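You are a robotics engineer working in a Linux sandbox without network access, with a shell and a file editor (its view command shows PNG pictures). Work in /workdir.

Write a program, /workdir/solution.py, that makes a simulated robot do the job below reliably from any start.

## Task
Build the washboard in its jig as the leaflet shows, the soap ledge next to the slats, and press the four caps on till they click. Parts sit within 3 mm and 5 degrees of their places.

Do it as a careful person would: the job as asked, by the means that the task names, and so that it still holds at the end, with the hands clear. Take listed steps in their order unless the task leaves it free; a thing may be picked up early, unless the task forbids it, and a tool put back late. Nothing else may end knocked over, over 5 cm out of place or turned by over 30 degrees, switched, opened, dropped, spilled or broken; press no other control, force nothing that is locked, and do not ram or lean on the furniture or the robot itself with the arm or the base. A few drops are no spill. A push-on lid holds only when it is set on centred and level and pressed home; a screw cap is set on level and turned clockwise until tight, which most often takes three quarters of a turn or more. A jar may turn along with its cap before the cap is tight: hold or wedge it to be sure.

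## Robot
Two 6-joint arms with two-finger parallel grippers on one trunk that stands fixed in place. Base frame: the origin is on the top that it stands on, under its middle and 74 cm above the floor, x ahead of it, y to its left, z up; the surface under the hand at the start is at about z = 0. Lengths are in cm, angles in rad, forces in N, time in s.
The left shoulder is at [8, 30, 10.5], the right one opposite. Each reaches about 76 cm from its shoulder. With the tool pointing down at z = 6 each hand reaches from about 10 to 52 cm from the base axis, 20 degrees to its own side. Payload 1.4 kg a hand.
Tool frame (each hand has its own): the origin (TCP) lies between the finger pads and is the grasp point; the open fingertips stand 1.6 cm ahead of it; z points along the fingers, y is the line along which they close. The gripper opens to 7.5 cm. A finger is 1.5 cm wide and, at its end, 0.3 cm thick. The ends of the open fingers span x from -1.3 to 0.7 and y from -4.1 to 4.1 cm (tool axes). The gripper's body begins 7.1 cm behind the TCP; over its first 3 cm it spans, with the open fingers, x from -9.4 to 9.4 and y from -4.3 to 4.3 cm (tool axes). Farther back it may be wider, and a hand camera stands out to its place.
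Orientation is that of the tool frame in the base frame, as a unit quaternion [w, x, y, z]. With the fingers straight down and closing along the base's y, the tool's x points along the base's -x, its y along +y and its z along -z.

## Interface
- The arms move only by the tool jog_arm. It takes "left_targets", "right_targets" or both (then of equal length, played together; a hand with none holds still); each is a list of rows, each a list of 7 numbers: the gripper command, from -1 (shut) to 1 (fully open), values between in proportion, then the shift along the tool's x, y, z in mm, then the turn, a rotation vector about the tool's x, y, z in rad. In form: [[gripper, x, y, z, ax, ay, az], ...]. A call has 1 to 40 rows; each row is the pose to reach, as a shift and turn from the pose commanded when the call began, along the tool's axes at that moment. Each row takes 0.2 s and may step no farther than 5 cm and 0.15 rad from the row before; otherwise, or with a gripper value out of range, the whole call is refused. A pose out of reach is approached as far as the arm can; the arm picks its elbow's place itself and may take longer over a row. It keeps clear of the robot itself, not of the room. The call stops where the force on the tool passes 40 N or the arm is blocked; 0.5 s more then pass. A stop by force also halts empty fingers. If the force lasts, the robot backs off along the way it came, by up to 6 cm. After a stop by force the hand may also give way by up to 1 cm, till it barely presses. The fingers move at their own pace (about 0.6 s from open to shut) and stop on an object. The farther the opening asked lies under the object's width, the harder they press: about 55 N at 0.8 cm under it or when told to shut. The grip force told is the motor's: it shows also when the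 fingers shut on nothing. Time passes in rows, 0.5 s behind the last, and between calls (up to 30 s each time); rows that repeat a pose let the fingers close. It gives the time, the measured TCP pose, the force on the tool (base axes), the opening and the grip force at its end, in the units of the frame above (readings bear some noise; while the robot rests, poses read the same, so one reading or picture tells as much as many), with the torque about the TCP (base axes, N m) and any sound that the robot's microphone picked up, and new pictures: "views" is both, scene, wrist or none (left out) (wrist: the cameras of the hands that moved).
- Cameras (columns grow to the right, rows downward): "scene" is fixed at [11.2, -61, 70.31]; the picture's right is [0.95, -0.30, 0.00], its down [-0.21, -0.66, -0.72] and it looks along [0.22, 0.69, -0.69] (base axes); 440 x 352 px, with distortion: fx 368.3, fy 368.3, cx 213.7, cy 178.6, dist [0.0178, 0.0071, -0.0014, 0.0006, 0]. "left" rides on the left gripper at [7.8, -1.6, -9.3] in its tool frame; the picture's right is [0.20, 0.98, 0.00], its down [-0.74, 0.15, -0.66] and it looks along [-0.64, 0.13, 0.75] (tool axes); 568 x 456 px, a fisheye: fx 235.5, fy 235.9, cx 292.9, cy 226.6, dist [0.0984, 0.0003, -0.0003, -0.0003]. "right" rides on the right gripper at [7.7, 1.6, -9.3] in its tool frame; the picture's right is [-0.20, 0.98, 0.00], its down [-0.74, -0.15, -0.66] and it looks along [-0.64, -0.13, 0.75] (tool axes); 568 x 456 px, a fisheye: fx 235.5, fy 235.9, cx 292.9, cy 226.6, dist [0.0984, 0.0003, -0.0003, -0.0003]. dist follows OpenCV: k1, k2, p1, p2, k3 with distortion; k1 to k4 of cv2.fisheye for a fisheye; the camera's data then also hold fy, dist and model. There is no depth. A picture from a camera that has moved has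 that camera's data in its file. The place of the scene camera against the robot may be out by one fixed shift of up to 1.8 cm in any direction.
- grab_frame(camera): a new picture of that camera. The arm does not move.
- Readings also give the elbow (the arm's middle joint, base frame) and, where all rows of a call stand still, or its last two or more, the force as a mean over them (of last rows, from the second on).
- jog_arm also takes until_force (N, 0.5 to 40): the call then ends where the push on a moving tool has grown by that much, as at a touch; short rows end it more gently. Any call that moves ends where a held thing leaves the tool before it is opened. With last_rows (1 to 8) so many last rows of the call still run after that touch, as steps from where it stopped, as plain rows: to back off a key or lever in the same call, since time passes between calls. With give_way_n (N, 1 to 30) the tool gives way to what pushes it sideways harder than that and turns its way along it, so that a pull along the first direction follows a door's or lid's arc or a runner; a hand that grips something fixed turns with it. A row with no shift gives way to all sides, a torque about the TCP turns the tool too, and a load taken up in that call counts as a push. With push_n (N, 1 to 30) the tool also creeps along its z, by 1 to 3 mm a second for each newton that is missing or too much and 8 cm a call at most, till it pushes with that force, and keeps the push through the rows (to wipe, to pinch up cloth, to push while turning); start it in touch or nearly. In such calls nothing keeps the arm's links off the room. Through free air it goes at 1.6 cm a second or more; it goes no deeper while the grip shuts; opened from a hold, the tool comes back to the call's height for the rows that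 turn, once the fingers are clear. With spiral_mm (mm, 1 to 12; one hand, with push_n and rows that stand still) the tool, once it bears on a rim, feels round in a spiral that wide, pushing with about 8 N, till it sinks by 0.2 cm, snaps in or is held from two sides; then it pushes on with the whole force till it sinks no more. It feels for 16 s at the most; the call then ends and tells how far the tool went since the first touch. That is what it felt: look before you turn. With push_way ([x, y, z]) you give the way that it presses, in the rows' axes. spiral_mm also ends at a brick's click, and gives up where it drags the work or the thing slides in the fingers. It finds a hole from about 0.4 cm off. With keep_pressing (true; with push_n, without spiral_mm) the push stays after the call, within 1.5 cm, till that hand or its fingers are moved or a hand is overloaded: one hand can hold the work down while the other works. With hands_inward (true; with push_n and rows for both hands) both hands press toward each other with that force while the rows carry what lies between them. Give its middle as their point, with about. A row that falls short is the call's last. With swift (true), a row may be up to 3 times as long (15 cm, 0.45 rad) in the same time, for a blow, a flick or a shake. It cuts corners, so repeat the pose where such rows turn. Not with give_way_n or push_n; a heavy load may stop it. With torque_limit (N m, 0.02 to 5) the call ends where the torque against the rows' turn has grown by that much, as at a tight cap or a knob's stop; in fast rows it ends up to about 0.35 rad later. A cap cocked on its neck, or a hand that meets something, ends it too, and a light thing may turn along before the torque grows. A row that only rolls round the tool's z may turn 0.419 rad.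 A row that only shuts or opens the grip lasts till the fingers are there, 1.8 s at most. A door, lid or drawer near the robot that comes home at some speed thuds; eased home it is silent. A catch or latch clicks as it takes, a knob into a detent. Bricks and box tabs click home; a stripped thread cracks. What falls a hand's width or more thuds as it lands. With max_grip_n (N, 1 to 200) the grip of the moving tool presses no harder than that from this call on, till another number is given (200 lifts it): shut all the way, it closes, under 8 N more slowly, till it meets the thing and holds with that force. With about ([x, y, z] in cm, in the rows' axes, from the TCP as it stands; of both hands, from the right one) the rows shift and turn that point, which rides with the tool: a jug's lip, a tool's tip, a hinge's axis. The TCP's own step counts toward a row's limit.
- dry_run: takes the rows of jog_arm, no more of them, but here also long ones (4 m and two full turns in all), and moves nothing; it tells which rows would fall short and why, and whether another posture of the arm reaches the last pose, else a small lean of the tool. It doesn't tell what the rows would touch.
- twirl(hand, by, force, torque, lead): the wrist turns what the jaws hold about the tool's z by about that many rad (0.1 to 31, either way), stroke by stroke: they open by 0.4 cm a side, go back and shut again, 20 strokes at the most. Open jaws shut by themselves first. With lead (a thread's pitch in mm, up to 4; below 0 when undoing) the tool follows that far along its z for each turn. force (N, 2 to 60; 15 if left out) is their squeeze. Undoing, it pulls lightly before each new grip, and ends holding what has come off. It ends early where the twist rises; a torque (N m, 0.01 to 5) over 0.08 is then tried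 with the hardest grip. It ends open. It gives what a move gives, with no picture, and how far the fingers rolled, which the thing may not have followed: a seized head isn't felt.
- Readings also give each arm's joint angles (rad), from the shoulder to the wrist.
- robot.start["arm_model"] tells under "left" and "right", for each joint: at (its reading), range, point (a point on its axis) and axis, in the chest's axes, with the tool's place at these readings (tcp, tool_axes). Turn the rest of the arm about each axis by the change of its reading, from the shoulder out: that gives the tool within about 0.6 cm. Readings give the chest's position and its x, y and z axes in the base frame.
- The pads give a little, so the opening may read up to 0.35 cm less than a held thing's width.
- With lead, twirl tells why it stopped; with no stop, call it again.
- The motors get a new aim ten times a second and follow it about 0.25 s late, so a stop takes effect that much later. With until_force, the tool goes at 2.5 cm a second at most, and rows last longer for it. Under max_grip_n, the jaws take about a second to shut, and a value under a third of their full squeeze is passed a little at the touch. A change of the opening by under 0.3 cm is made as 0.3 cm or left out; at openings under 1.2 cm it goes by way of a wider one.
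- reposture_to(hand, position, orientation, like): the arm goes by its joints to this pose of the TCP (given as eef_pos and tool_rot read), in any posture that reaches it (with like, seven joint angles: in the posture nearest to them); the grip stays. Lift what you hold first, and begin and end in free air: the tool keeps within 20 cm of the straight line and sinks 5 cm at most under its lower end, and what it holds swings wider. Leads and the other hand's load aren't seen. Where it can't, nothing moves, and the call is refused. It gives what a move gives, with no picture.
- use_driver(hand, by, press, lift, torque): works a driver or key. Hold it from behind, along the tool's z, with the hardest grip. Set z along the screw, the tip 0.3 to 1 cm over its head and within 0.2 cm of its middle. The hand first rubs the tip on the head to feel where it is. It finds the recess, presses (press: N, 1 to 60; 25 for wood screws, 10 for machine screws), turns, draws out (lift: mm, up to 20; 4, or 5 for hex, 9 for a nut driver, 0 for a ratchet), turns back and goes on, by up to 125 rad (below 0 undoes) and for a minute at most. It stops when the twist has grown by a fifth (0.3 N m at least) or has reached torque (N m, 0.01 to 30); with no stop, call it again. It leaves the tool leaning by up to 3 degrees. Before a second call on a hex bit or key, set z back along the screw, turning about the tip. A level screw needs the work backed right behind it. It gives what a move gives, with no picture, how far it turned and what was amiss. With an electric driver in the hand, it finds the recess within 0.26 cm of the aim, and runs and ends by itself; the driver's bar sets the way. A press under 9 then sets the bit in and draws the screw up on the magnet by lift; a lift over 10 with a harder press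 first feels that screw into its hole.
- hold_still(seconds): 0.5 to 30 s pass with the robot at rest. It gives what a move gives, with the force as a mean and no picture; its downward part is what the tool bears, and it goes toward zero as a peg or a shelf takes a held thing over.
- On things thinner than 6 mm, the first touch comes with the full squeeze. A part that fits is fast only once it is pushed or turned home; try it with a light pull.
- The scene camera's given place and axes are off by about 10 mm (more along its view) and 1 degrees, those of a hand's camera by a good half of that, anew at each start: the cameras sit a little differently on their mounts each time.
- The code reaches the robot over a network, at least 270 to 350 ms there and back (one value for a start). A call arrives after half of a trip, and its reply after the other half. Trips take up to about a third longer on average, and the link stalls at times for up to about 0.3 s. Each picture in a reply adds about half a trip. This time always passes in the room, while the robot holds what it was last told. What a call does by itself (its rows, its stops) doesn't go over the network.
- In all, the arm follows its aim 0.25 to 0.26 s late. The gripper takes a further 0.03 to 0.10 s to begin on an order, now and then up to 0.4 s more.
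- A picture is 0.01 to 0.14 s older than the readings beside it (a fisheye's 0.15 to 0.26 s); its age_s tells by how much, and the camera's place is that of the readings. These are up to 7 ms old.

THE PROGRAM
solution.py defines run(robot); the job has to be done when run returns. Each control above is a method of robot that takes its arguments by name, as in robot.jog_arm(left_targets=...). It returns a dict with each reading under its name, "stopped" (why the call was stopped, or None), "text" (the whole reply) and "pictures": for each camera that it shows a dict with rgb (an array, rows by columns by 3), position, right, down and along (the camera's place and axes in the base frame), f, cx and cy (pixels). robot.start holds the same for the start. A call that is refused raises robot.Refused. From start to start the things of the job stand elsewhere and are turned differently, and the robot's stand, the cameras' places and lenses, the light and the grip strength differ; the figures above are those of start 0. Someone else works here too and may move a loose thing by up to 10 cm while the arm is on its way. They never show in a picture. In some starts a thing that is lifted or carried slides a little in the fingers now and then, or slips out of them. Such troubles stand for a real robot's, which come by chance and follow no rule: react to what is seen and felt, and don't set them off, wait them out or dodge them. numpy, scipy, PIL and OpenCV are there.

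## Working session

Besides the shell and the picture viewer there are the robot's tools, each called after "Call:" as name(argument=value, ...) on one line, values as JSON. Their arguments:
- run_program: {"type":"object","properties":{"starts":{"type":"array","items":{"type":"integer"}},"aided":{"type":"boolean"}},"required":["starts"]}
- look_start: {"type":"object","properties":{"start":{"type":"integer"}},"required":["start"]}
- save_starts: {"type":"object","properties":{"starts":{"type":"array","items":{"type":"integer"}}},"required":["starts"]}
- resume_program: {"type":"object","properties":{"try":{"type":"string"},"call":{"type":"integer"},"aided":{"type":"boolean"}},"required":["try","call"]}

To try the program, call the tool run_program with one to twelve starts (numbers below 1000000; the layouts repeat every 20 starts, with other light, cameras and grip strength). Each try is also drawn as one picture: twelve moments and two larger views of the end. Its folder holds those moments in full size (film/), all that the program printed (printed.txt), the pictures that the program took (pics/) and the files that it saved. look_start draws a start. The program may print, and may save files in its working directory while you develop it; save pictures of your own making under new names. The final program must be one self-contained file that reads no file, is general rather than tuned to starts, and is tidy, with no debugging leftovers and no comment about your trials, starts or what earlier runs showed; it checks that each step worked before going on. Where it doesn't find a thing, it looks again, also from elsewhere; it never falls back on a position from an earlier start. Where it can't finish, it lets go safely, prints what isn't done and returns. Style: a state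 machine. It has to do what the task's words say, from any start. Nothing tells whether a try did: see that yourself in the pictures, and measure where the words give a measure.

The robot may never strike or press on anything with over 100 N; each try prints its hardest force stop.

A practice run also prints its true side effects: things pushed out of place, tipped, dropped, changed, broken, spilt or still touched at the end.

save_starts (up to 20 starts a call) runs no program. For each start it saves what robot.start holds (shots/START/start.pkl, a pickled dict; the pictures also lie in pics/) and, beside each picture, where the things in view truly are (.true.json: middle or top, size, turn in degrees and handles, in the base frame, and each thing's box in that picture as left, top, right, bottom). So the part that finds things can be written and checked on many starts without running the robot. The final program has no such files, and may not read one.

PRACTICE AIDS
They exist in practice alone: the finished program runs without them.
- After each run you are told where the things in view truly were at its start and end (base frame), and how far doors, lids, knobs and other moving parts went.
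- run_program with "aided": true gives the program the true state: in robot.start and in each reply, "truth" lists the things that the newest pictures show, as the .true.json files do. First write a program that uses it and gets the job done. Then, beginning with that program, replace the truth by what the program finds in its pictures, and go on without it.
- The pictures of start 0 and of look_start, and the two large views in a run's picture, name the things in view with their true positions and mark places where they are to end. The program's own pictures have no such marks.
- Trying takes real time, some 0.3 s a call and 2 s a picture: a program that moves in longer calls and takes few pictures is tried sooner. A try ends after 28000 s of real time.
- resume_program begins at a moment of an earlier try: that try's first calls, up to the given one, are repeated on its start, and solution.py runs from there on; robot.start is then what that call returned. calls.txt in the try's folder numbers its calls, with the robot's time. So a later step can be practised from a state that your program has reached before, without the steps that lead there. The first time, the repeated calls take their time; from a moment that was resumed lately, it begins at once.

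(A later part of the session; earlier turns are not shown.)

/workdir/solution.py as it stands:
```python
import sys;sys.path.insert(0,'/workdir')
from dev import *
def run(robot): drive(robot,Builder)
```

```bash
cd /workdir; ls; cat build.sh; wc -l src/*.py; ls runs | tail -30
```

```text
__pycache__
a1.py
a2.py
a3.py
a4.py
ba.py
ba0.pkl
ba1.pkl
ba2.pkl
ba2.py
ba3.py
ba3_1.5.pkl
ba3_2.0.pkl
ba4.py
bag.pkl
bag.py
build.sh
ch.py
ci.py
crop.py
dev.py
devlib.py
devtail.py
dv.py
e1.py
e2.py
e3.py
e4.py
ed.py
fe.py
fg.py
fh.py
geo.py
ja.py
ja2.py
jj.py
kf.py
kg.py
kin.py
kk.py
kk2.py
lag.py
lg.sh
lo.sh
lw.py
mk.sh
mont.py
o1.txt
o2.txt
ov.py
pf.py
pics
pr.py
q1.py
q2.py
q3.py
q4.py
q5.py
q6.py
q7.py
rp.py
rq.py
rr.py
rs.sh
runs
set1.pkl
shots
sm.sh
solution.py
src
src_v1
src_v2
src_v3
src_v4
src_v5
st.py
start0
t1.py
t10.py
t11.py
t12.py
t13.py
t14.py
t15.py
t2.py
t3.py
t4.py
t5.py
t6.py
t7.py
t8.py
t9.py
v
viewlib.py
vis.py
wb.py
x0.py
x1.py
x2.py
x3.py
x4.py
x5.py
z1.py
z2.py
z3.py
zo.py
zz.py
#!/bin/bash
# wb.py: the program as a module; solution.py: the program itself, or the given dev script
cd /workdir; cat src/p[0-9].py > wb.py; cat ${1:-wb.py} > solution.py
  263 src/p1.py
  197 src/p2.py
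   88 src/p3.py
  182 src/p4.py
  511 src/p5.py
  247 src/p6.py
  413 src/p7.py
 1901 total
034_start48
034_start49
034_start50
034_start52
034_start55
034_start57
034_start58
034_start64
034_start84
035_start3
036_start3
037_start57
038_start57
038_start59
038_start61
038_start77
038_start79
038_start97
039_start51
039_start52
039_start53
039_start54
039_start56
039_start58
039_start60
039_start62
039_start63
039_start65
039_start66
039_start79
```

```bash
cd /workdir; cat src/p7.py
```

```text
# ---------------------------------------------------------------- the leaflet

def leaflet_steps():
    """The parts in the leaflet's order, each with its pose in the jig and the points where it is borne."""
    sides = (('right', -STILE_Y), ('left', STILE_Y))
    rows = [(f'the {side} stile', 'stile', pose(0, y, PLATE_TOP), []) for side, y in sides]
    across = [('the name board', 'name board', NAME_X)] + [(f'slat {n}', 'slat', x) for n, x in enumerate(SLAT_X, 1)]
    rows += [(name, kind, pose(x, 0, NOTCH_FLOOR, yaw=-np.pi / 2), [(x, y) for _, y in sides])
             for name, kind, x in across]
    rows += [(f'the {side} strip', 'strip', pose(np.mean(STUD_X), y, STILE_TOP), [(x, y) for x in STUD_X])
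             for side, y in sides]
    rows += [(f'the {end} {side} cap', 'cap', pose(x, y, STRIP_TOP + CAP_HALF), [(x, y)])
             for side, y in sides[::-1] for end, x in zip(('far', 'near'), STUD_X[::-1])]
    return [SimpleNamespace(name=name, kind=kind, local=local, contacts=contacts, body=None, tries=0, misses=0)
            for name, kind, local, contacts in rows]


def facing(kind, goal, frame):
    """The goal, turned to that one of the part's equal ways round which is nearest to the frame."""
    turn, period = heading(inv(goal) @ frame), 2 * np.pi / HANDLING[kind].turns
    return goal @ pose(yaw=turn if kind == 'cap' else period * np.round(turn / period))


def misfit(kind, frame, goal):
    """How far the corners of a part's underside lie from where the goal wants them, in the goal's axes."""
    shape = SHAPES[kind]
    corners = box(both(shape.high[0]), both(shape.high[1]), [shape.low[2]])
    return apply(inv(facing(kind, goal, frame)) @ frame, corners) - corners


def rosette(count, radius):
    """Level offsets that swing through their middle again and again, each time in another direction."""
    phase = np.arange(count) * np.pi / 4
    return radius * np.sin(phase)[:, None] * np.c_[np.cos(0.3 * phase), np.sin(0.3 * phase), 0 * phase]


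# ---------------------------------------------------------------- the state machine

SWEEP = [(x, y, 11, 10) for y in (0, -16, 16, -32, 32, -48, 44) for x in (40, 22)]
AROUND = [((0, 0), (18, 9)), ((-8, 0), (14, 11)), ((8, 0), (14, 11)), ((0, -8), (16, 9)), ((0, 8), (16, 9)),
          ((0, -16), (14, 9)), ((0, 16), (14, 9))]
GRIP_SPREAD = np.array([0.07, 0.03, 0.07, 0.008, 0.015, 0.006])
RELEASE_SPREAD = np.array([0.12, 0.12, 0.2, 0.03, 0.015, 0.01])
NUDGE = np.array([0.5, 0.5, 0.2, 0.02, 0.02, 0.05])
SLIDE = np.array([0.5, 0.02, 0.4, 0.005, 0.1, 0.005])
SEARCH_RADII = (0.2, 0.35, 0.5)
SEAT_TOLERANCE = 0.4
FULL_PRESS = 26
MISSES_PER_GRIP, MOST_TRIES = 6, 12


class Builder:
    """Each state is a method that returns the next one, or raises Trouble."""

    def __init__(self, robot):
        self.robot, self.world, self.steps = robot, World(robot), leaflet_steps()
        self.step, self.plan, self.arm, self.level = self.steps[0], None, self.world.arms[0], PLATE_TOP
        self.tour = [(arm, body) for arm, board in zip(self.world.arms, self.world.bodies[1:3])
                     for body in (self.world.jig, board)]

    def advance(self, state):
        try:
            return state()
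        except (Trouble, self.robot.Refused, ValueError) as trouble:
            print(f'{self.step.name}, {state.__name__}: {trouble}')
            self.step.tries += 1
            self.arm.mishaps.append(self.arm.tool)
            if state == self.give_up:
                return None
            return self.recover if self.step.tries < MOST_TRIES + 3 else self.give_up

    def undone(self):
        return [step for step in self.steps if not step.body]

    def use(self, arm):
        """Gets the other arm out of the way."""
        for self.arm in self.world.arms:
            place = parking(self.world, self.arm)
            if self.arm is not arm and np.linalg.norm((self.arm.tool - place)[:3, 3]) > 3:
                self.arm.opening = FULL_OPENING
                self.arm.move(*route(self.world, self.arm, place))
        self.arm = arm or self.arm

    def look(self):
        """Looks with the working arm. If the jig is gone, it is searched for at once."""
        view = self.world.look(self.arm)
        if self.world.jig.pose is None:
            search(self.world, view)
        return view

    def scan(self, arm, x, y, half_length, half_width):
        """Looks at a part of the bench, and there for whatever is missing."""
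        self.use(arm)
        arm.opening = FULL_OPENING
        arm.move(*route(self.world, arm, vantage(self.world, arm, patch(x, y, half_length, half_width))))
        view = self.world.look(arm)
        search(self.world, view)
        return view

    def seat(self):
        """Where the step's part is to lie, given how the stiles lie, or for a cap the strips."""
        jig, step = self.world.jig.pose, self.step
        if jig is None:
            raise Trouble('the jig is not where it was')
        if not step.contacts:
            return jig @ step.local
        points, shifts = np.c_[step.contacts, np.zeros(len(step.contacts))], []
        bases = [other.body for other in self.steps if other.kind == ('strip' if step.kind == 'cap' else 'stile')]
        for point in points:
            base = bases[int(point[1] > 0)]
            shifts.append(apply(inv(jig) @ base.pose @ inv(base.seat), point + (0, 0, step.local[2, 3]))[0] - point)
        span = points[-1] - points[0]
        turn = np.cross(span, shifts[-1] - shifts[0])[2] / (span @ span + 1e-9)
        return jig @ pose(*np.mean(shifts, 0)[:2]) @ step.local @ pose(yaw=turn)

    def sits(self, body):
        return np.abs(misfit(body.kind, body.place, self.seat())).max() < SEAT_TOLERANCE

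    def built_in(self, body):
        """Whether the step needs no more doing. Sight doesn't tell that of a cap."""
        return body.kind != 'cap' and self.sits(body)

    def goal(self):
        """Where the part in hand is to lie."""
        plan = self.plan
        return facing(plan.body.kind, self.seat(), plan.end) if plan.purpose == 'seat' else plan.end

    def heights(self):
        """From how far over its goal the part in hand may touch, and from how far it is let go."""
        how = HANDLING[self.plan.body.kind]
        return (how.entry, how.drop) if self.plan.purpose == 'seat' else (0.2, 0)

    def holding_at(self, height):
        """The pose of the tool that has the part in hand so high over its goal."""
        return raised(self.goal(), height) @ inv(self.plan.body.pose)

    def offset(self):
        return misfit(self.plan.body.kind, self.plan.body.place, self.goal())

    def survey(self):
        """Shows the jig to each arm, so that its errors are known against it, and then the board on its side."""
        world = self.world
        if world.jig.pose is None:
            return self.find
        if not self.tour:
            return self.choose
        arm, body = self.tour.pop(0)
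        if body is not world.jig:
            self.scan(arm, *expected_place(world, body), 17, 14)
        elif not arm.errors.any():
            self.scan(arm, *body.pose[:2, 3], 17, 12)
        return self.survey

    def find(self):
        """Takes one more look for a missing thing: first about the place where it is expected, then all over."""
        world = self.world
        places = {body: [(*expected_place(world, body) + offset, *size) for offset, size in AROUND] + SWEEP
                  for body in world.missing() if expected_place(world, body) is not None}
        body = min(places, key=lambda body: body.searches // NEAR_SEARCHES)
        if body.searches >= len(places[body]):
            print(f'No {body.kind} is to be found.')
            return self.give_up
        place = places[body][body.searches]
        for other in places:
            other.searches += places[other] == places[body]
        self.scan(world.arms[int(place[1] < -2)], *place)
        return self.survey

    def choose(self):
        """Takes up the leaflet's next step, and plans a move towards it. A part that lies on the jig goes first."""
        world = self.world
        if not self.undone():
            return self.finish
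        step, self.plan = self.undone()[0], None
        self.step = step
        if step.tries >= MOST_TRIES:
            return self.give_up
        if step.local[2, 3] > self.level:
            return self.inspect
        if any(body.searches < NEAR_SEARCHES and expected_place(world, body) is not None for body in world.missing()):
            return self.find
        spare = [body for body in world.known() if body.kind == step.kind and body.seat is None]
        on_jig = [body for body in spare if overlap(body, world.jig)]
        for body in on_jig:
            if self.built_in(body):
                return self.tick_off(body)
        self.plan = plan_step(world, on_jig or spare, raised(self.seat(), HANDLING[step.kind].drop))
        if self.plan:
            return self.examine
        if not spare:
            return self.find
        for body in on_jig or spare:
            world.lose(body)
        raise Trouble('no part can be gripped as it seems to lie')

    def inspect(self):
        """Looks over a finished layer before the next one covers it. A part that isn't there is to do again."""
        world = self.world
        view = self.scan(self.arm, *world.jig.pose[:2, 3], 17, 12)
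        for step in self.steps:
            if step.local[2, 3] == self.level and not borne_out(world, view, step.body, 0.3):
                world.lose(step.body)
                step.body.seat = step.body = None
        self.level = self.step.local[2, 3]
        return self.survey

    def lies_as_planned(self, view):
        """Whether the part to be gripped is still where the plan has it. If it is gone, the view is searched."""
        world, body = self.world, self.plan.body
        if body.pose is not None and body.match.support < CHANCE:
            world.lose(body)
        if body.pose is None:
            search(world, view)
            return False
        return np.abs(misfit(body.kind, body.pose, self.plan.origin)).max() < 1

    def examine(self):
        """Looks closely at how the part lies. The stance of a cap or a tumbled part shows only from above."""
        world, arm, body = self.world, self.plan.arm, self.plan.body
        self.use(arm)
        arm.opening, overhead = FULL_OPENING, body.kind == 'cap' or body.tumbled
        spine = apply(body.pose, np.outer([-1, 0, 1], (body.shape.high[0], 0, 0)))
        tool = vantage(world, arm, spine) if overhead else drawn_up(body.pose @ self.plan.grip, 4)
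        arm.move(*route(world, arm, tool))
        body.jump = level_axes(body.pose) * NUDGE
        view = self.look()
        if body.pose is not None:
            reconsider(world, view, body)
        if self.lies_as_planned(view) and not self.built_in(body):
            return self.hover if overhead else self.reach
        self.step.tries += 1
        return self.survey

    def hover(self):
        self.arm.move(*route(self.world, self.arm, drawn_up(self.plan.body.pose @ self.plan.grip, 4)))
        return self.reach

    def reach(self):
        """Brings the open fingers about the part, looking on the way down."""
        world, arm, body, grip = self.world, self.arm, self.plan.body, self.plan.grip
        arm.opening = roomiest_opening(world, body.pose @ grip, body)
        for height in (2, 0, 0):
            arm.move(drawn_up(body.pose @ grip, height), pace=0.3, settle=True)
            if not self.lies_as_planned(self.look()):
                raise Trouble('the part is not where it was')
            miss = np.abs(diff(arm.tool, body.pose @ grip)[:3]).max()
            if miss < 0.12:
                break
        if miss > 0.6:
            raise Trouble('the fingers do not get about the part')
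        return self.grip

    def grip(self):
        """Shuts the fingers, which squares the part between them. A cap that is on its stud is never lifted."""
        arm, body = self.arm, self.plan.body
        off = diff(self.plan.grip, inv(body.pose) @ arm.tool) * (1, 0, 1, 0, 1, 0)
        on_stud = body.kind == 'cap' and self.sits(body)
        arm.grip(0)
        if not arm.holds(body):
            self.world.lose(body)
            raise Trouble('the fingers missed the part')
        arm.heard = ''
        self.world.put(body, inv(self.plan.grip @ step(off)), GRIP_SPREAD, SLIDE, arm)
        return self.press if on_stud else self.carry

    def carry(self):
        """Lifts the part and takes it over its goal."""
        arm = self.arm
        arm.move(raised(arm.tool, 1.5), pace=0.3)
        self.look()
        arm.move(*route(self.world, arm, self.holding_at(self.heights()[0] + 1.5)), pace=0.7, settle=True)
        self.look()
        return self.align

    def align(self):
        """Brings the part to just over where it first touches."""
        for _ in range(2):
            self.arm.move(self.holding_at(self.heights()[0] + 0.45), pace=0.3, settle=True)
            self.look()
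            miss = np.abs(self.offset()[:, :2]).max()
            if miss < 0.15:
                break
        if miss > 0.8 and self.plan.purpose == 'seat':
            raise Trouble('the part does not get over its seat')
        return self.lower

    def lower(self):
        """Lowers the part slowly, shaking it and moving it to and fro, which lets it find its seat."""
        arm, step = self.arm, self.step
        entry, drop = self.heights()
        seeking = np.arange(entry + 0.2, max(drop - 0.2, 0.05), -0.02)
        shifts = np.outer(np.r_[seeking, np.linspace(seeking[-1], drop - 0.25, 5), [drop - 0.25] * 4], (0, 0, 1))
        if self.plan.purpose == 'seat':
            splay = arm.read[:3, :3] @ arm.give[:3]
            shifts[:len(seeking)] += rosette(len(seeking), SEARCH_RADII[step.misses % len(SEARCH_RADII)])
            shifts[:len(seeking), :2] += np.outer(np.clip(seeking - entry, -0.6, 0), splay[:2] / splay[2])
        rows = pose(*shifts.T) @ arm.aim(self.holding_at(0))
        arm.play(arm.shaken(rows, np.r_[[0.6] * (len(rows) - 2), 0, 0]))
        self.look()
        if self.plan.purpose != 'seat':
            return self.release
        offset = self.offset()
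        down, beside = offset[:, 2].max() < drop + 0.42, np.linalg.norm(offset[:, :2].mean(0)) > CAP_RADIUS
        if step.kind == 'cap' and (SNAP in arm.heard or (down and not beside)):
            return self.press
        if step.kind != 'cap' and down:
            return self.release
        step.misses += 1
        if step.misses % MISSES_PER_GRIP == 0:
            raise Trouble('the part does not go in')
        if step.kind == 'cap':
            self.rejudge_depth(offset[:, 2].mean() - entry)
        return self.align

    def rejudge_depth(self, excess):
        """A cap that seems to rest too high on top of its stud is farther from the camera than it seemed."""
        arm, cap = self.arm, self.plan.body
        sight = (cap.pose - arm.eye)[:3, 3]
        if abs(excess) < 0.35:
            cap.pose = pose(*0.8 * excess * sight / max(-arm.tool[2, :3] @ sight, 5)) @ cap.pose

    def press(self):
        """Presses the cap ever harder till it has clicked."""
        arm, rest, give, force = self.arm, self.arm.command, self.arm.give, 0
        while SNAP not in arm.heard and force < FULL_PRESS:
            arm.play(arm.shaken(rest @ step(np.outer(force + np.array([1, 2, 2, 2, 2, 2]), give)), np.full(6, 0.6)))
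            force += 2
        arm.play(rest @ step(np.outer(np.linspace(force, -0.4, 8), give)))
        if SNAP not in arm.heard and not self.is_fast():
            raise Trouble('the cap did not click')
        return self.release

    def is_fast(self):
        """Whether the cap stays on its stud under a light pull."""
        self.arm.move(self.holding_at(1.2), pace=0.3, settle=True)
        self.look()
        fast = self.offset()[:, 2].max() < 0.5
        if fast:
            self.arm.move(self.holding_at(0), pace=0.3, settle=True)
        return fast

    def release(self):
        """Lets go and draws the hand up. Slanted fingers first back off level, so that they don't lift the part."""
        world, arm, body = self.world, self.arm, self.plan.body
        world.put(body, self.goal() if self.heights()[1] else body.place, RELEASE_SPREAD, NUDGE)
        arm.grip(arm.width + RELEASE_GAP)
        back = pose(*(drawn_up(arm.tool, 1.8) - arm.tool)[:2, 3]) @ arm.tool
        arm.move(back, drawn_up(back, 2.5), pace=0.3)
        arm.opening = FULL_OPENING
        arm.move(raised(arm.tool, 2))
        return self.check

    def check(self):
        """Looks where the part has come to lie, and ticks off the step if that is its seat. A cap has clicked."""
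        world, body = self.world, self.plan.body
        if self.plan.purpose == 'seat' and body.kind == 'cap':
            return self.tick_off(body)
        if self.plan.purpose == 'tip':
            world.lose(body)
        view = world.look(self.arm)
        search(world, view)
        if self.plan.purpose != 'seat':
            self.step.tries += 1
            return self.survey
        if body.pose is not None and not borne_out(world, view, body, NEAR_MISS):
            world.lose(body)
        if body.pose is None or not self.sits(body):
            raise Trouble('the part does not sit')
        return self.tick_off(body)

    def tick_off(self, body):
        self.step.body, body.seat = body, facing(body.kind, self.step.local, inv(self.world.jig.pose) @ body.pose)
        return self.survey

    def recover(self):
        """Gets the hand clear after trouble. A part that is still held is laid down, to be gripped afresh."""
        world, arm, body = self.world, self.arm, self.arm.load
        if body and not arm.holds(body):
            world.lose(body)
        elif body and body.kind == 'cap' and self.plan.purpose == 'seat' and SNAP in arm.heard:
            return self.release
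        if arm.elbow < ELBOW_STRAIGHT:
            arm.bend_elbow()
        if arm.load:
            self.plan.purpose, self.plan.end = 'relay', place_to_set_down(world, body, self.plan.origin)
            return self.carry
        arm.grip(max(arm.opening, arm.width + RELEASE_GAP if arm.opening == 0 else 0))
        arm.move(drawn_up(arm.tool, np.clip(WARY_HEIGHT + FINGER_TIP - arm.tool[2, 3], 0.1, 6)), pace=0.5)
        return self.survey

    def finish(self):
        self.use(None)
        print('The washboard is built.')

    def give_up(self):
        """Tells what is left to do, lowers what the hand still holds onto what lies under it, and parks the arms."""
        print('Not done:', ', '.join(step.name for step in self.undone()))
        arm, body = self.arm, self.arm.load
        if body:
            arm.move(raised(arm.tool, (resting(self.world, body, body.place) - body.place)[2, 3]), pace=0.3)
            self.world.put(body, body.place, RELEASE_SPREAD)
            arm.grip(arm.width + RELEASE_GAP)
            arm.move(drawn_up(arm.tool, 3), pace=0.3)
        self.use(None)


def run(robot):
    builder = Builder(robot)
    state = builder.survey
    while state:
        state = builder.advance(state)
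```

```bash
cd /workdir; cat src/p1.py src/p2.py
```

```text
"""Builds the washboard in its jig, guided by the hand cameras.

Every part has a solid model. The models' edges are matched to each picture, and a Kalman filter keeps
the places of the parts together with the errors of the arms' readings. A state machine takes the parts
in the leaflet's order: find, grip, carry, seat, let go, check.

Lengths are in cm and angles in rad. A pose is a 4 x 4 matrix. A twist is a shift and a rotation vector
in a pose's own axes. The x axis of a long part runs along it, and its origin is on its underside.
"""
import functools
import itertools
from types import SimpleNamespace

import cv2
import numpy as np
from scipy.fft import irfft2, rfft2
from scipy.ndimage import gaussian_filter1d
from scipy.optimize import linprog
from scipy.spatial import ConvexHull
from scipy.spatial.transform import Rotation

DEG = np.pi / 180


# ---------------------------------------------------------------- poses

def step(twist):
    """The pose, or stack of poses, that a twist leads to."""
    twist = np.asarray(twist, float)
    out = np.zeros(twist.shape[:-1] + (4, 4))
    turns = Rotation.from_rotvec(twist[..., 3:].reshape(-1, 3).copy()).as_matrix()
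    out[..., :3, :3] = turns.reshape(twist.shape[:-1] + (3, 3))
    out[..., :3, 3] = twist[..., :3]
    out[..., 3, 3] = 1
    return out


def pose(x=0., y=0., z=0., roll=0., pitch=0., yaw=0.):
    """The pose of a shift and a rotation vector; arrays give a stack of poses."""
    return step(np.stack(np.broadcast_arrays(x, y, z, roll, pitch, yaw), -1))


def framed(position, rotation):
    return step(np.r_[position, rotation.as_rotvec()])


def inv(frame):
    return np.linalg.inv(frame)


def diff(first, second):
    """The twist that leads from the first pose to the second."""
    between = inv(first) @ second
    turns = Rotation.from_matrix(between[..., :3, :3].reshape(-1, 3, 3)).as_rotvec()
    return np.concatenate([between[..., :3, 3], turns.reshape(between.shape[:-2] + (3,))], -1)


def apply(frame, points):
    return np.asarray(points, float) @ frame[..., :3, :3].swapaxes(-1, -2) + frame[..., None, :3, 3]


def adjoint(frame):
    """The matrix that takes a twist from the frame's own axes to those it is given in."""
    turn = frame[:3, :3]
    return np.block([[turn, np.cross(frame[:3, 3], turn.T).T], [np.zeros((3, 3)), turn]])


def heading(frame):
    """The angle of the frame about the vertical, told by its y axis."""
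    return np.arctan2(-frame[..., 0, 1], frame[..., 1, 1])


def course(frame):
    """The angle of the frame about the vertical, told by its x axis, so that it holds for a rolled part."""
    return np.arctan2(frame[1, 0], frame[0, 0])


def wrap(angle):
    return (angle + np.pi) % (2 * np.pi) - np.pi


def level_axes(frame):
    """The matrix that takes a twist to the frame's own axes from level ones of the same course."""
    return adjoint(inv(frame) @ pose(*frame[:3, 3], yaw=course(frame)))


def raised(frame, height):
    return pose(z=height) @ frame


def drawn_up(tool, distance):
    """The tool's pose when it is drawn up in the plane of its pads."""
    way = np.eye(3)[2] - tool[2, 1] * tool[:3, 1]
    return pose(*distance * way / np.linalg.norm(way)) @ tool


def grid(*values):
    """All combinations of the values, one array for each argument."""
    return [column.ravel() for column in np.meshgrid(*values, indexing='ij')]


DOWN = pose(pitch=np.pi)
HALF_TURN = pose(yaw=np.pi)


# ---------------------------------------------------------------- solid models

PAINTS = dict(table=(150, 136, 104), wood=(150, 131, 96), blue=(46, 67, 88), teal=(66, 126, 121),
              mint=(70, 140, 134), plate=(82, 66, 60), yellow=(172, 149, 46), brass=(150, 118, 36),
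              white=(195, 196, 188), black=(42, 44, 44), hole=(8, 16, 16))
PAINT = {name: number for number, name in enumerate(PAINTS)}


def tone(rgb):
    return np.log(np.maximum(rgb, 0) + 12)


COLOURS = np.array(list(PAINTS.values()), float)
TONES = tone(COLOURS)
GLOSS = np.array([0.8 * (name in ('plate', 'blue')) for name in PAINTS])


def box(xs, ys, zs):
    return np.array(list(itertools.product(xs, ys, zs)), float)


def both(size):
    return -size, size


def lathe(x, y, profile, sides=12):
    """A round piece about the vertical through (x, y), from (radius, height) pairs."""
    angle = np.arange(sides) * 2 * np.pi / sides
    rim = np.c_[np.cos(angle), np.sin(angle), np.zeros(sides)] * 2 / (1 + np.cos(np.pi / sides))
    return np.vstack([rim * radius + (x, y, z) for radius, z in profile])


def bar(xs, ys, zs, radius):
    """A box whose upright and upper edges are rounded."""
    points = []
    for (x, sx), (y, sy) in itertools.product(zip(xs, (-1, 1)), zip(ys, (-1, 1))):
        core = np.array([x - sx * radius, y - sy * radius, zs[1] - radius])
        for around, up in zip(*grid(np.linspace(0, np.pi / 2, 4), np.linspace(0, np.pi / 2, 4))):
            way = np.array([sx * np.cos(around) * np.cos(up), sy * np.sin(around) * np.cos(up), np.sin(up)])
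            points.append(core + radius * way)
            if up == 0:
                points.append([*points[-1][:2], zs[0]])
    return np.unique(np.round(points, 9), axis=0)


class Shape:
    """Convex pieces, each given as (corners, paint, weight of its edges), with points along their edges."""

    def __init__(self, pieces):
        self.pieces, rows = [], []
        for corners, paint, weight in pieces:
            hull = ConvexHull(corners)
            _, first, face = np.unique(hull.equations.round(5) + 0., axis=0, return_index=True, return_inverse=True)
            planes = hull.equations[first]
            self.pieces.append((planes, PAINT[paint], corners.min(0), corners.max(0)))
            for (a, m), b in np.ndenumerate(hull.neighbors):
                if face[a] < face[b]:
                    start, end = corners[np.delete(hull.simplices[a], m)]
                    length = np.linalg.norm(end - start)
                    count = max(1, round(length / 0.12))
                    same = np.r_[(end - start) / length, planes[face[a], :3], planes[face[b], :3],
                                 length / count, weight]
                    rows.append(np.c_[np.linspace(start, end, 2 * count + 1)[1::2], np.tile(same, (count, 1))])
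        rows = np.vstack(rows)
        self.points, self.tangent, self.normal_a, self.normal_b = np.split(rows[:, :12], 4, axis=1)
        self.length, self.weight = rows[:, 12], rows[:, 13]
        self.sharp = (self.normal_a * self.normal_b).sum(1) < 0.75
        self.low = np.min([piece[2] for piece in self.pieces], 0)
        self.high = np.max([piece[3] for piece in self.pieces], 0)
        self.middle = np.average(self.points, 0, self.length) * (0, 0, 1)
        self.outline = self.points[np.unique((self.points / 0.6).round(), axis=0, return_index=True)[1]]

    def distance(self, points, limit):
        """About how far the points, in the shape's axes, lie outside it, up to the limit."""
        out = np.full(len(points), float(limit))
        near = np.flatnonzero(((points > self.low - limit) & (points < self.high + limit)).all(1))
        for planes, _, low, high in self.pieces:
            close = near[((points[near] > low - limit) & (points[near] < high + limit)).all(1)]
            out[close] = np.minimum(out[close], (points[close] @ planes[:, :3].T + planes[:, 3]).max(1))
        return out


STILE_Y = 7.3
STUD_X = (-10.4, 12.8)
SLAT_X = (4.3, 1.3, -1.7, -4.7, -7.7)
NAME_X = 8.75
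WALL_Y = 55
PLATE_TOP, NOTCH_FLOOR, STILE_TOP, STRIP_TOP, STUD_TOP = 1.8, 2.6, 3.4, 4.3, 5.1
KEEL = 5.9
CAP_RADIUS, CAP_HALF = 0.9, 0.75


def build_shapes():
    jig = [(box(both(15.25), both(10.47), (0, 1.7)), 'plate', 1)]
    for end, y in itertools.product((-1, 1), both(STILE_Y)):
        jig.append((box((end * 14.07, end * 14.8), (y - 1.98, y + 1.98), (1.7, 2.55)), 'yellow', 1))
        jig += [(box((end * 11.64, end * 14.07), (y + side * 1.26, y + side * 1.98), (1.7, 2.55)), 'yellow', 1)
                for side in (-1, 1)]
    blocks = [(-14, -9.06), (11.52, 14)] + [(x + 1.345, x + 1.655) for x in SLAT_X]
    stile = [(box(both(14), both(1.2), (0, 0.63)), 'wood', 1)]
    stile += [(box(xs, both(1.2), (0.63, 1.48)), 'wood', 1) for xs in blocks]
    for x in STUD_X:
        stile.append((lathe(x, 0, [(0.385, 1.48), (0.385, 2.3), (0.26, 2.42)]), 'brass', 1))
        stile.append((lathe(x, 0, [(0.26, 2.42), (0.26, 3.13), (0.16, 3.25)]), 'brass', 1))
    strip = [(box(both(12.8), both(1.2), (0, 0.85)), 'teal', 1)]
    strip += [(lathe(x, 0, [(0.45, 0.848), (0.45, 0.852)], 16), 'hole', 1) for x in both(11.6)]
    slat = [(box(both(8.5), both(1.3), (0, 0.71)), 'wood', 1),
            (bar(both(5.94), both(0.59), (0.71, 2.09), 0.46), 'wood', 0.5),
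            (box(both(KEEL), both(0.59), (-0.5, 0)), 'wood', 1)]
    name = [(box(both(8.5), both(2.7), (0, 0.71)), 'wood', 1),
            (bar(both(5.93), (-2.53, -1.45), (0.71, 2.05), 0.36), 'wood', 0.5),
            (box(both(KEEL), (-2.53, -1.45), (-0.5, 0)), 'wood', 0),
            (box(both(5.89), (-1.06, 2.55), (0.71, 0.714)), 'mint', 1)]
    dome = [(CAP_RADIUS, -CAP_HALF), (CAP_RADIUS, 0.45), (0.63, 0.603), (0.315, 0.713)]
    cap = [(lathe(0, 0, dome, 20), 'white', 1), (lathe(0, 0, [(0.3, -0.752), (0.3, -0.748)]), 'black', 1)]
    stile_board = [(box(both(15), both(10.5), (0, 0.63)), 'blue', 1)]
    stile_board += [(box((x - 0.48, x + 0.48), both(10), (0.63, 1.48)), 'wood', 0.4) for x in both(9.03)]
    slat_board = [(box(both(15), both(12), (0, 0.65)), 'blue', 1)]
    slat_board += [(box((-14.3, 15.05), (y - 0.47, y + 0.47), (0.65, 1.5)), 'wood', 0.4) for y in (-4.3, 10.3)]
    slat_board += [(lathe(x, -9.8, [(0.18, 0.65), (0.18, 1.1)], 8), 'wood', 0) for x in (-11, -6, -1, 4)]
    pieces = {'jig': jig, 'stile board': stile_board, 'slat board': slat_board, 'stile': stile,
              'name board': name, 'slat': slat, 'strip': strip, 'cap': cap}
    return {kind: Shape(parts) for kind, parts in pieces.items()}


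def finger_shape(side):
    """A finger in the tool's axes, with its pad at y = 0."""
    levels = [box((0.7, far), (side * inner, side * outer), [z]) for z, far, inner, outer in
              ((1.6, -0.51, 0, 0.26), (-1.09, -2.84, 0.07, 0.74), (-4.7, -6.1, 0.31, 2.24), (-6.1, -6.1, 0.31, 2.5))]
    return Shape([(np.vstack(levels[i:i + 2]), 'black', weight) for i, weight in enumerate((1, 1, 0))])


SHAPES = build_shapes()
SURROUNDINGS = Shape([(np.vstack([box((16.3, 50), both(30), [0]), box((34, 50), both(30), [30])]), 'white', 0),
                      (box(both(50), (WALL_Y, WALL_Y + 5), (0, 50)), 'white', 0),
                      (box(both(50), (-90, -50), (0, 6)), 'white', 0)])
FINGERS = {side: finger_shape(side) for side in (-1, 1)}
PALM = Shape([(box((-5.5, 1.0), both(4.6), (-9, -5.9)), 'black', 0),
              (box((-5, 0.9), both(6.2), (-6.9, -5.9)), 'black', 0),
              (box(both(3), both(3), (-16, -9)), 'black', 0)])
HAND_BACK = np.array([(x, y, -4.8 if x < -4 else -7.1)
                      for x, y in zip(*grid(np.linspace(-9.4, 9.4, 13), np.linspace(-4.3, 4.3, 7)))])
HAND_CORNERS = np.r_[box((-5.5, 1), both(4.6), (-9, -5.9)), box([7.8], both(1.6), [-9.3])]
FINGER_TIP = 1.6
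FULL_OPENING = 7.5


def hand_points(opening):
    """Points on the outside of the hand, in the tool's axes."""
    return np.vstack([FINGERS[side].outline + (0, side * opening / 2, 0) for side in (-1, 1)] + [HAND_BACK])


def clearance(items, frames, points, limit):
    """How far the points, carried by each of the frames, stay from the table and the items, up to the limit."""
    points = apply(frames, points)
    flat = points.reshape(-1, 3)
    distances = [shape.distance(apply(inv(frame), flat), limit) for shape, frame in items]
    return np.min(distances + [np.minimum(flat[:, 2], limit)], 0).reshape(points.shape[:-1]).min(-1)


# ---------------------------------------------------------------- pictures

CLUTTER = 0.12
SAMPLES_PER_CLUE = 6.
PROFILE_STEP = 0.5
FINE_REACH, WIDE_REACH = 4, 30


class Lens:
    """A fisheye lens."""

    def __init__(self, picture):
        self.focal = np.array([picture['f'], picture['fy']])
        self.centre = np.array([picture['cx'], picture['cy']])
        self.size = np.array(picture['rgb'].shape[1::-1])
        self.terms = np.r_[np.array(picture['dist'], float)[::-1], 1]
        self.angles = np.linspace(0, 1.7, 2000)
        self.radii = self.bend(self.angles)

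    def bend(self, angle):
        return angle * np.polyval(self.terms, angle * angle)

    def project(self, points):
        across = np.hypot(points[..., 0], points[..., 1]) + 1e-12
        radius = self.bend(np.arctan2(across, points[..., 2]))
        return points[..., :2] * (radius / across)[..., None] * self.focal + self.centre

    def rays(self, pixels):
        flat = (pixels - self.centre) / self.focal
        radius = np.hypot(flat[..., 0], flat[..., 1]) + 1e-12
        angle = np.interp(radius, self.radii, self.angles)
        return np.concatenate([flat * (np.sin(angle) / radius)[..., None], np.cos(angle)[..., None]], -1)

    def shows(self, pixels, margin=4):
        inside = ((pixels > margin) & (pixels < self.size - 1 - margin)).all(-1)
        return inside & (np.linalg.norm(pixels - self.centre, axis=-1) < 280 - margin)


def sample(image, pixels):
    columns, rows = (pixels[..., i].astype(np.float32) for i in (0, 1))
    return cv2.remap(image, columns, rows, cv2.INTER_CUBIC, borderMode=cv2.BORDER_REPLICATE)


def paint_odds(tones):
    """For each paint, how likely it is that a tone shows it, in light or shade."""
    miss = tones[..., None, :] - TONES
    light = miss.mean(-1)
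    likely = np.exp(-0.5 * (3 * miss.var(-1) / 0.12 ** 2 + (light / np.where(light < 0, 0.5, 0.35)) ** 2))
    return likely / (likely.sum(-1, keepdims=True) + 0.01)


def balanced(rgb):
    """The picture without its colour cast, which is told by the paints that come nearest to its colours."""
    tones, tint = tone(rgb[::8, ::8].reshape(-1, 3).astype(float)), np.zeros(3)
    for _ in range(5):
        odds = paint_odds(tones - tint)
        tint = (odds.sum(1) @ tones - odds.sum(0) @ TONES) / (odds.sum() + 1)
        tint -= tint.mean()
    return (rgb * np.exp(-tint)).astype(np.float32)


def crosses(origin, reciprocal, low, high):
    """Which rays from the origin pass through the box."""
    a, b = (low - origin) * reciprocal, (high - origin) * reciprocal
    leave = np.maximum(a, b).min(1)
    return (np.minimum(a, b).max(1) <= leave) & (leave > 0)


def cast(rays, items, table):
    """Depth, item number, paint and normal of what each ray from the origin meets. Items are (shape, pose)."""
    up = table[:3, 2]
    depth = np.minimum(table[:3, 3] @ up / np.minimum(rays @ up, -1e-3), 1e4)
    who, paint, normal = np.full(len(rays), -1), np.full(len(rays), PAINT['table']), np.tile(up, (len(rays), 1))
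    for number, (shape, frame) in enumerate(items):
        turn = frame[:3, :3]
        origin, ways = -turn.T @ frame[:3, 3], rays @ turn + 1e-12
        near = np.flatnonzero(crosses(origin, 1 / ways, shape.low, shape.high))
        ways, reciprocal = ways[near], 1 / ways[near]
        for planes, colour, low, high in shape.pieces if len(near) else ():
            close = np.flatnonzero(crosses(origin, reciprocal, low, high))
            slope = ways[close] @ planes[:, :3].T
            meet = -(planes[:, :3] @ origin + planes[:, 3]) / slope
            enter = np.where(slope < 0, meet, -1e9)
            face, enter, leave = enter.argmax(1), enter.max(1), np.where(slope > 0, meet, 1e9).min(1)
            hit = (enter > 0) & (enter < leave) & (enter < depth[near[close]])
            at = near[close[hit]]
            depth[at], who[at], paint[at], normal[at] = enter[hit], number, colour, planes[face[hit], :3] @ turn.T
    return depth, who, paint, normal


def edge_points(lens, shape, frame, spacing):
    """Rows of point, pixel, normal in the picture and weight along the edges that face the camera."""
    towards = inv(frame)[:3, 3] - shape.points
    a, b = (shape.normal_a * towards).sum(1) > 0, (shape.normal_b * towards).sum(1) > 0
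    index = np.flatnonzero(((a != b) | (a & b & shape.sharp)) & (shape.weight > 0))
    points = apply(frame, shape.points[index])
    pixels = lens.project(points)
    along = (lens.project(points + 0.01 * shape.tangent[index] @ frame[:3, :3].T) - pixels) / 0.01
    scale = np.linalg.norm(along, axis=1) + 1e-9
    spaced = np.diff(np.floor(np.cumsum(np.minimum(scale * shape.length[index] / spacing, 1))), prepend=0) > 0
    rows = np.c_[points, pixels, -along[:, 1] / scale, along[:, 0] / scale, shape.weight[index]]
    return rows[spaced & lens.shows(pixels) & (points[:, 2] > 0.5)]


def visible_edges(lens, items, table, wanted, spacing):
    """Samples of the wanted items' edges that the picture should show, with the change of tone across each.

    A glossy side that is seen at a grazing angle mirrors the table.
    """
    found = [edge_points(lens, *items[number], spacing) for number in wanted]
    item, rows = np.repeat(wanted, [len(rows) for rows in found]), np.vstack(found)
    points, pixels, normals = rows[:, :3], rows[:, 3:5], rows[:, 5:7]
    rays = lens.rays(pixels + np.array([-1.6, 1.6, -0.3, 0.3])[:, None, None] * normals)
    depth, who, paint, facing = (values.reshape(4, len(rows), *values.shape[1:])
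                                 for values in cast(rays.reshape(-1, 3), items, table))
    distance, spots = np.linalg.norm(points, axis=1), rays * depth[..., None]

    def one_face(a, b):
        level = np.abs(((spots[a] - spots[b]) * facing[a]).sum(1)) < 0.08
        return (paint[a] == paint[b]) & ((facing[a] * facing[b]).sum(1) > 0.8) & level

    def one_side(a, b):
        close = np.abs(depth[a] - depth[b]) < 0.06 * distance
        return one_face(a, b) | ((who[a] == who[b]) & (paint[a] == paint[b]) & close & (paint[0] != paint[1]))

    keep = (depth[2:] > 0.99 * distance - np.where(who[2:] == item, 0.3, 0.05)).all(0)
    keep &= ~one_face(0, 1) & ~one_face(2, 3) & one_side(0, 2) & one_side(1, 3)
    behind = depth[:2] > 1.01 * distance + 0.25
    upward = np.clip(facing[:2] @ table[:3, 2], -0.3, 1)
    light = (0.42 + 0.58 * upward) * np.where(behind, 0.5 + 0.32 * upward[::-1], 1)
    mirror = GLOSS[paint[:2]] * (np.abs(upward) < 0.5) * (1 - np.abs((facing[:2] * rays[:2]).sum(2))) ** 2.5
    tones = tone(np.hypot(COLOURS[paint[:2]] * light[..., None], COLOURS[PAINT['table']] * mirror[..., None]))
    change = tones[1] - tones[0]
    weight = rows[:, 7] * np.clip(np.linalg.norm(change, axis=1) / 0.5, 0.3, 1)
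    doubt = np.where(((who[:2] < 0) & (depth[:2] > distance + 5)).any(0), 3., 1.)
    slope = np.stack([((lens.project(points + nudge) - pixels) * normals).sum(1) / 1e-3
                      for nudge in np.eye(3) * 1e-3], 1)
    return SimpleNamespace(item=item[keep], point=points[keep], pixel=pixels[keep], normal=normals[keep],
                           weight=weight[keep], slope=slope[keep], change=change[keep], doubt=doubt[keep])


def edge_candidates(image, edges, reach):
    """Where, within reach along each sample's normal, the picture has a fitting edge, and how well it fits."""
    offsets = np.arange(-reach - 3, reach + 3.01, PROFILE_STEP)
    line = edges.pixel[:, None] + offsets[:, None] * edges.normal[:, None]
    tangent = edges.normal[:, None, ::-1] * (1, -1)
    profile = sum(sample(image, line + k * tangent) for k in (-1, 0, 1)) / 3
    steep = np.linalg.norm(gaussian_filter1d(profile, 0.7 / PROFILE_STEP, axis=1, order=1)[:, 6:-6], axis=2)
    tones = tone(gaussian_filter1d(profile, 0.7 / PROFILE_STEP, axis=1))
    change, expected = tones[:, 10:-2] - tones[:, 2:-10], 0.9 * edges.change[:, None]
    miss = (change - expected) / edges.doubt[:, None, None]
    tolerance = 0.05 + 0.5 * expected.std(2) + 0.1 * np.abs(change.mean(2))
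    match = np.exp(-0.5 * (miss.var(2) / tolerance ** 2 + (miss.mean(2) / 0.55) ** 2))
    size = (change ** 2).sum(2)
    crest = (steep[:, 1:-1] > steep[:, :-2]) & (steep[:, 1:-1] >= steep[:, 2:])
    quality = np.where(crest, (match * size / (size + 0.04))[:, 1:-1], 0)
    best, row = np.argsort(-quality, 1)[:, :6 if reach > 8 else 3], np.arange(len(quality))[:, None]
    a, b, c = (steep[row, best + k] for k in range(3))
    fine = np.clip(0.5 * (a - c) / np.minimum(a - 2 * b + c, -1e-9), -1, 1)
    return -reach + PROFILE_STEP * (best + 1 + fine), quality[row, best]


def twist_rows(edges, chosen, frame):
    """How the chosen samples move along their normals with a twist of the frame that carries them."""
    slope, turn = edges.slope[chosen], frame[:3, :3]
    return np.c_[slope @ turn, np.cross(edges.point[chosen] - frame[:3, 3], slope) @ turn]


def anneal(rows, weight, offsets, quality, mean, root, guess, reach):
    """Fits a state to edge candidates, from many beginnings and with an ever narrower kernel.

    The state's prior has the given mean and the covariance root @ root.T; rows @ state are the samples'
    offsets. Returns the new mean and root, and how well each sample is met.
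    """
    spread = rows @ root
    size, modes = np.linalg.eigh(spread.T @ spread / len(rows))
    strong = np.flatnonzero(size > 1e-5)[-14 if reach > FINE_REACH else 0:]
    size, modes = np.sqrt(size[strong]), modes[:, strong]
    spread, offsets = spread @ modes, offsets - (rows @ mean)[:, None]
    unit = np.eye(len(size))
    first = np.linalg.solve(spread.T @ spread + unit, spread.T @ (rows @ (guess - mean)))
    beginnings = np.random.default_rng(0).normal(size=(min(48, int(reach ** 2) // 6), len(size)))
    tries = first + np.r_[np.zeros((1, len(size))), beginnings * np.minimum(1, reach / 5 / size)]
    for width in np.geomspace(0.4 * reach, max(0.7, reach / 14), 8):
        pull = quality * np.exp(-0.5 * ((offsets - (tries @ spread.T)[..., None]) / width) ** 2)
        total = pull.sum(2)
        trust = weight * total / (total + CLUTTER) / (SAMPLES_PER_CLUE * width ** 2)
        aim = (pull * offsets).sum(2) / (total + 1e-12)
        information = (spread.T * trust[:, None]) @ spread + unit
        tries = np.linalg.solve(information, ((trust * aim) @ spread)[..., None])[..., 0]
    total = (quality * np.exp(-0.5 * ((offsets - (tries @ spread.T)[..., None]) / width) ** 2)).sum(2)
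    best = np.argmax(np.log1p(total / CLUTTER) @ weight / SAMPLES_PER_CLUE - 0.5 * (tries ** 2).sum(1))
    shrink = np.linalg.cholesky(np.linalg.inv(information[best])) - unit
    return (mean + root @ (modes @ tries[best]), root + root @ modes @ shrink @ modes.T,
            total[best] / (total[best] + CLUTTER))
```

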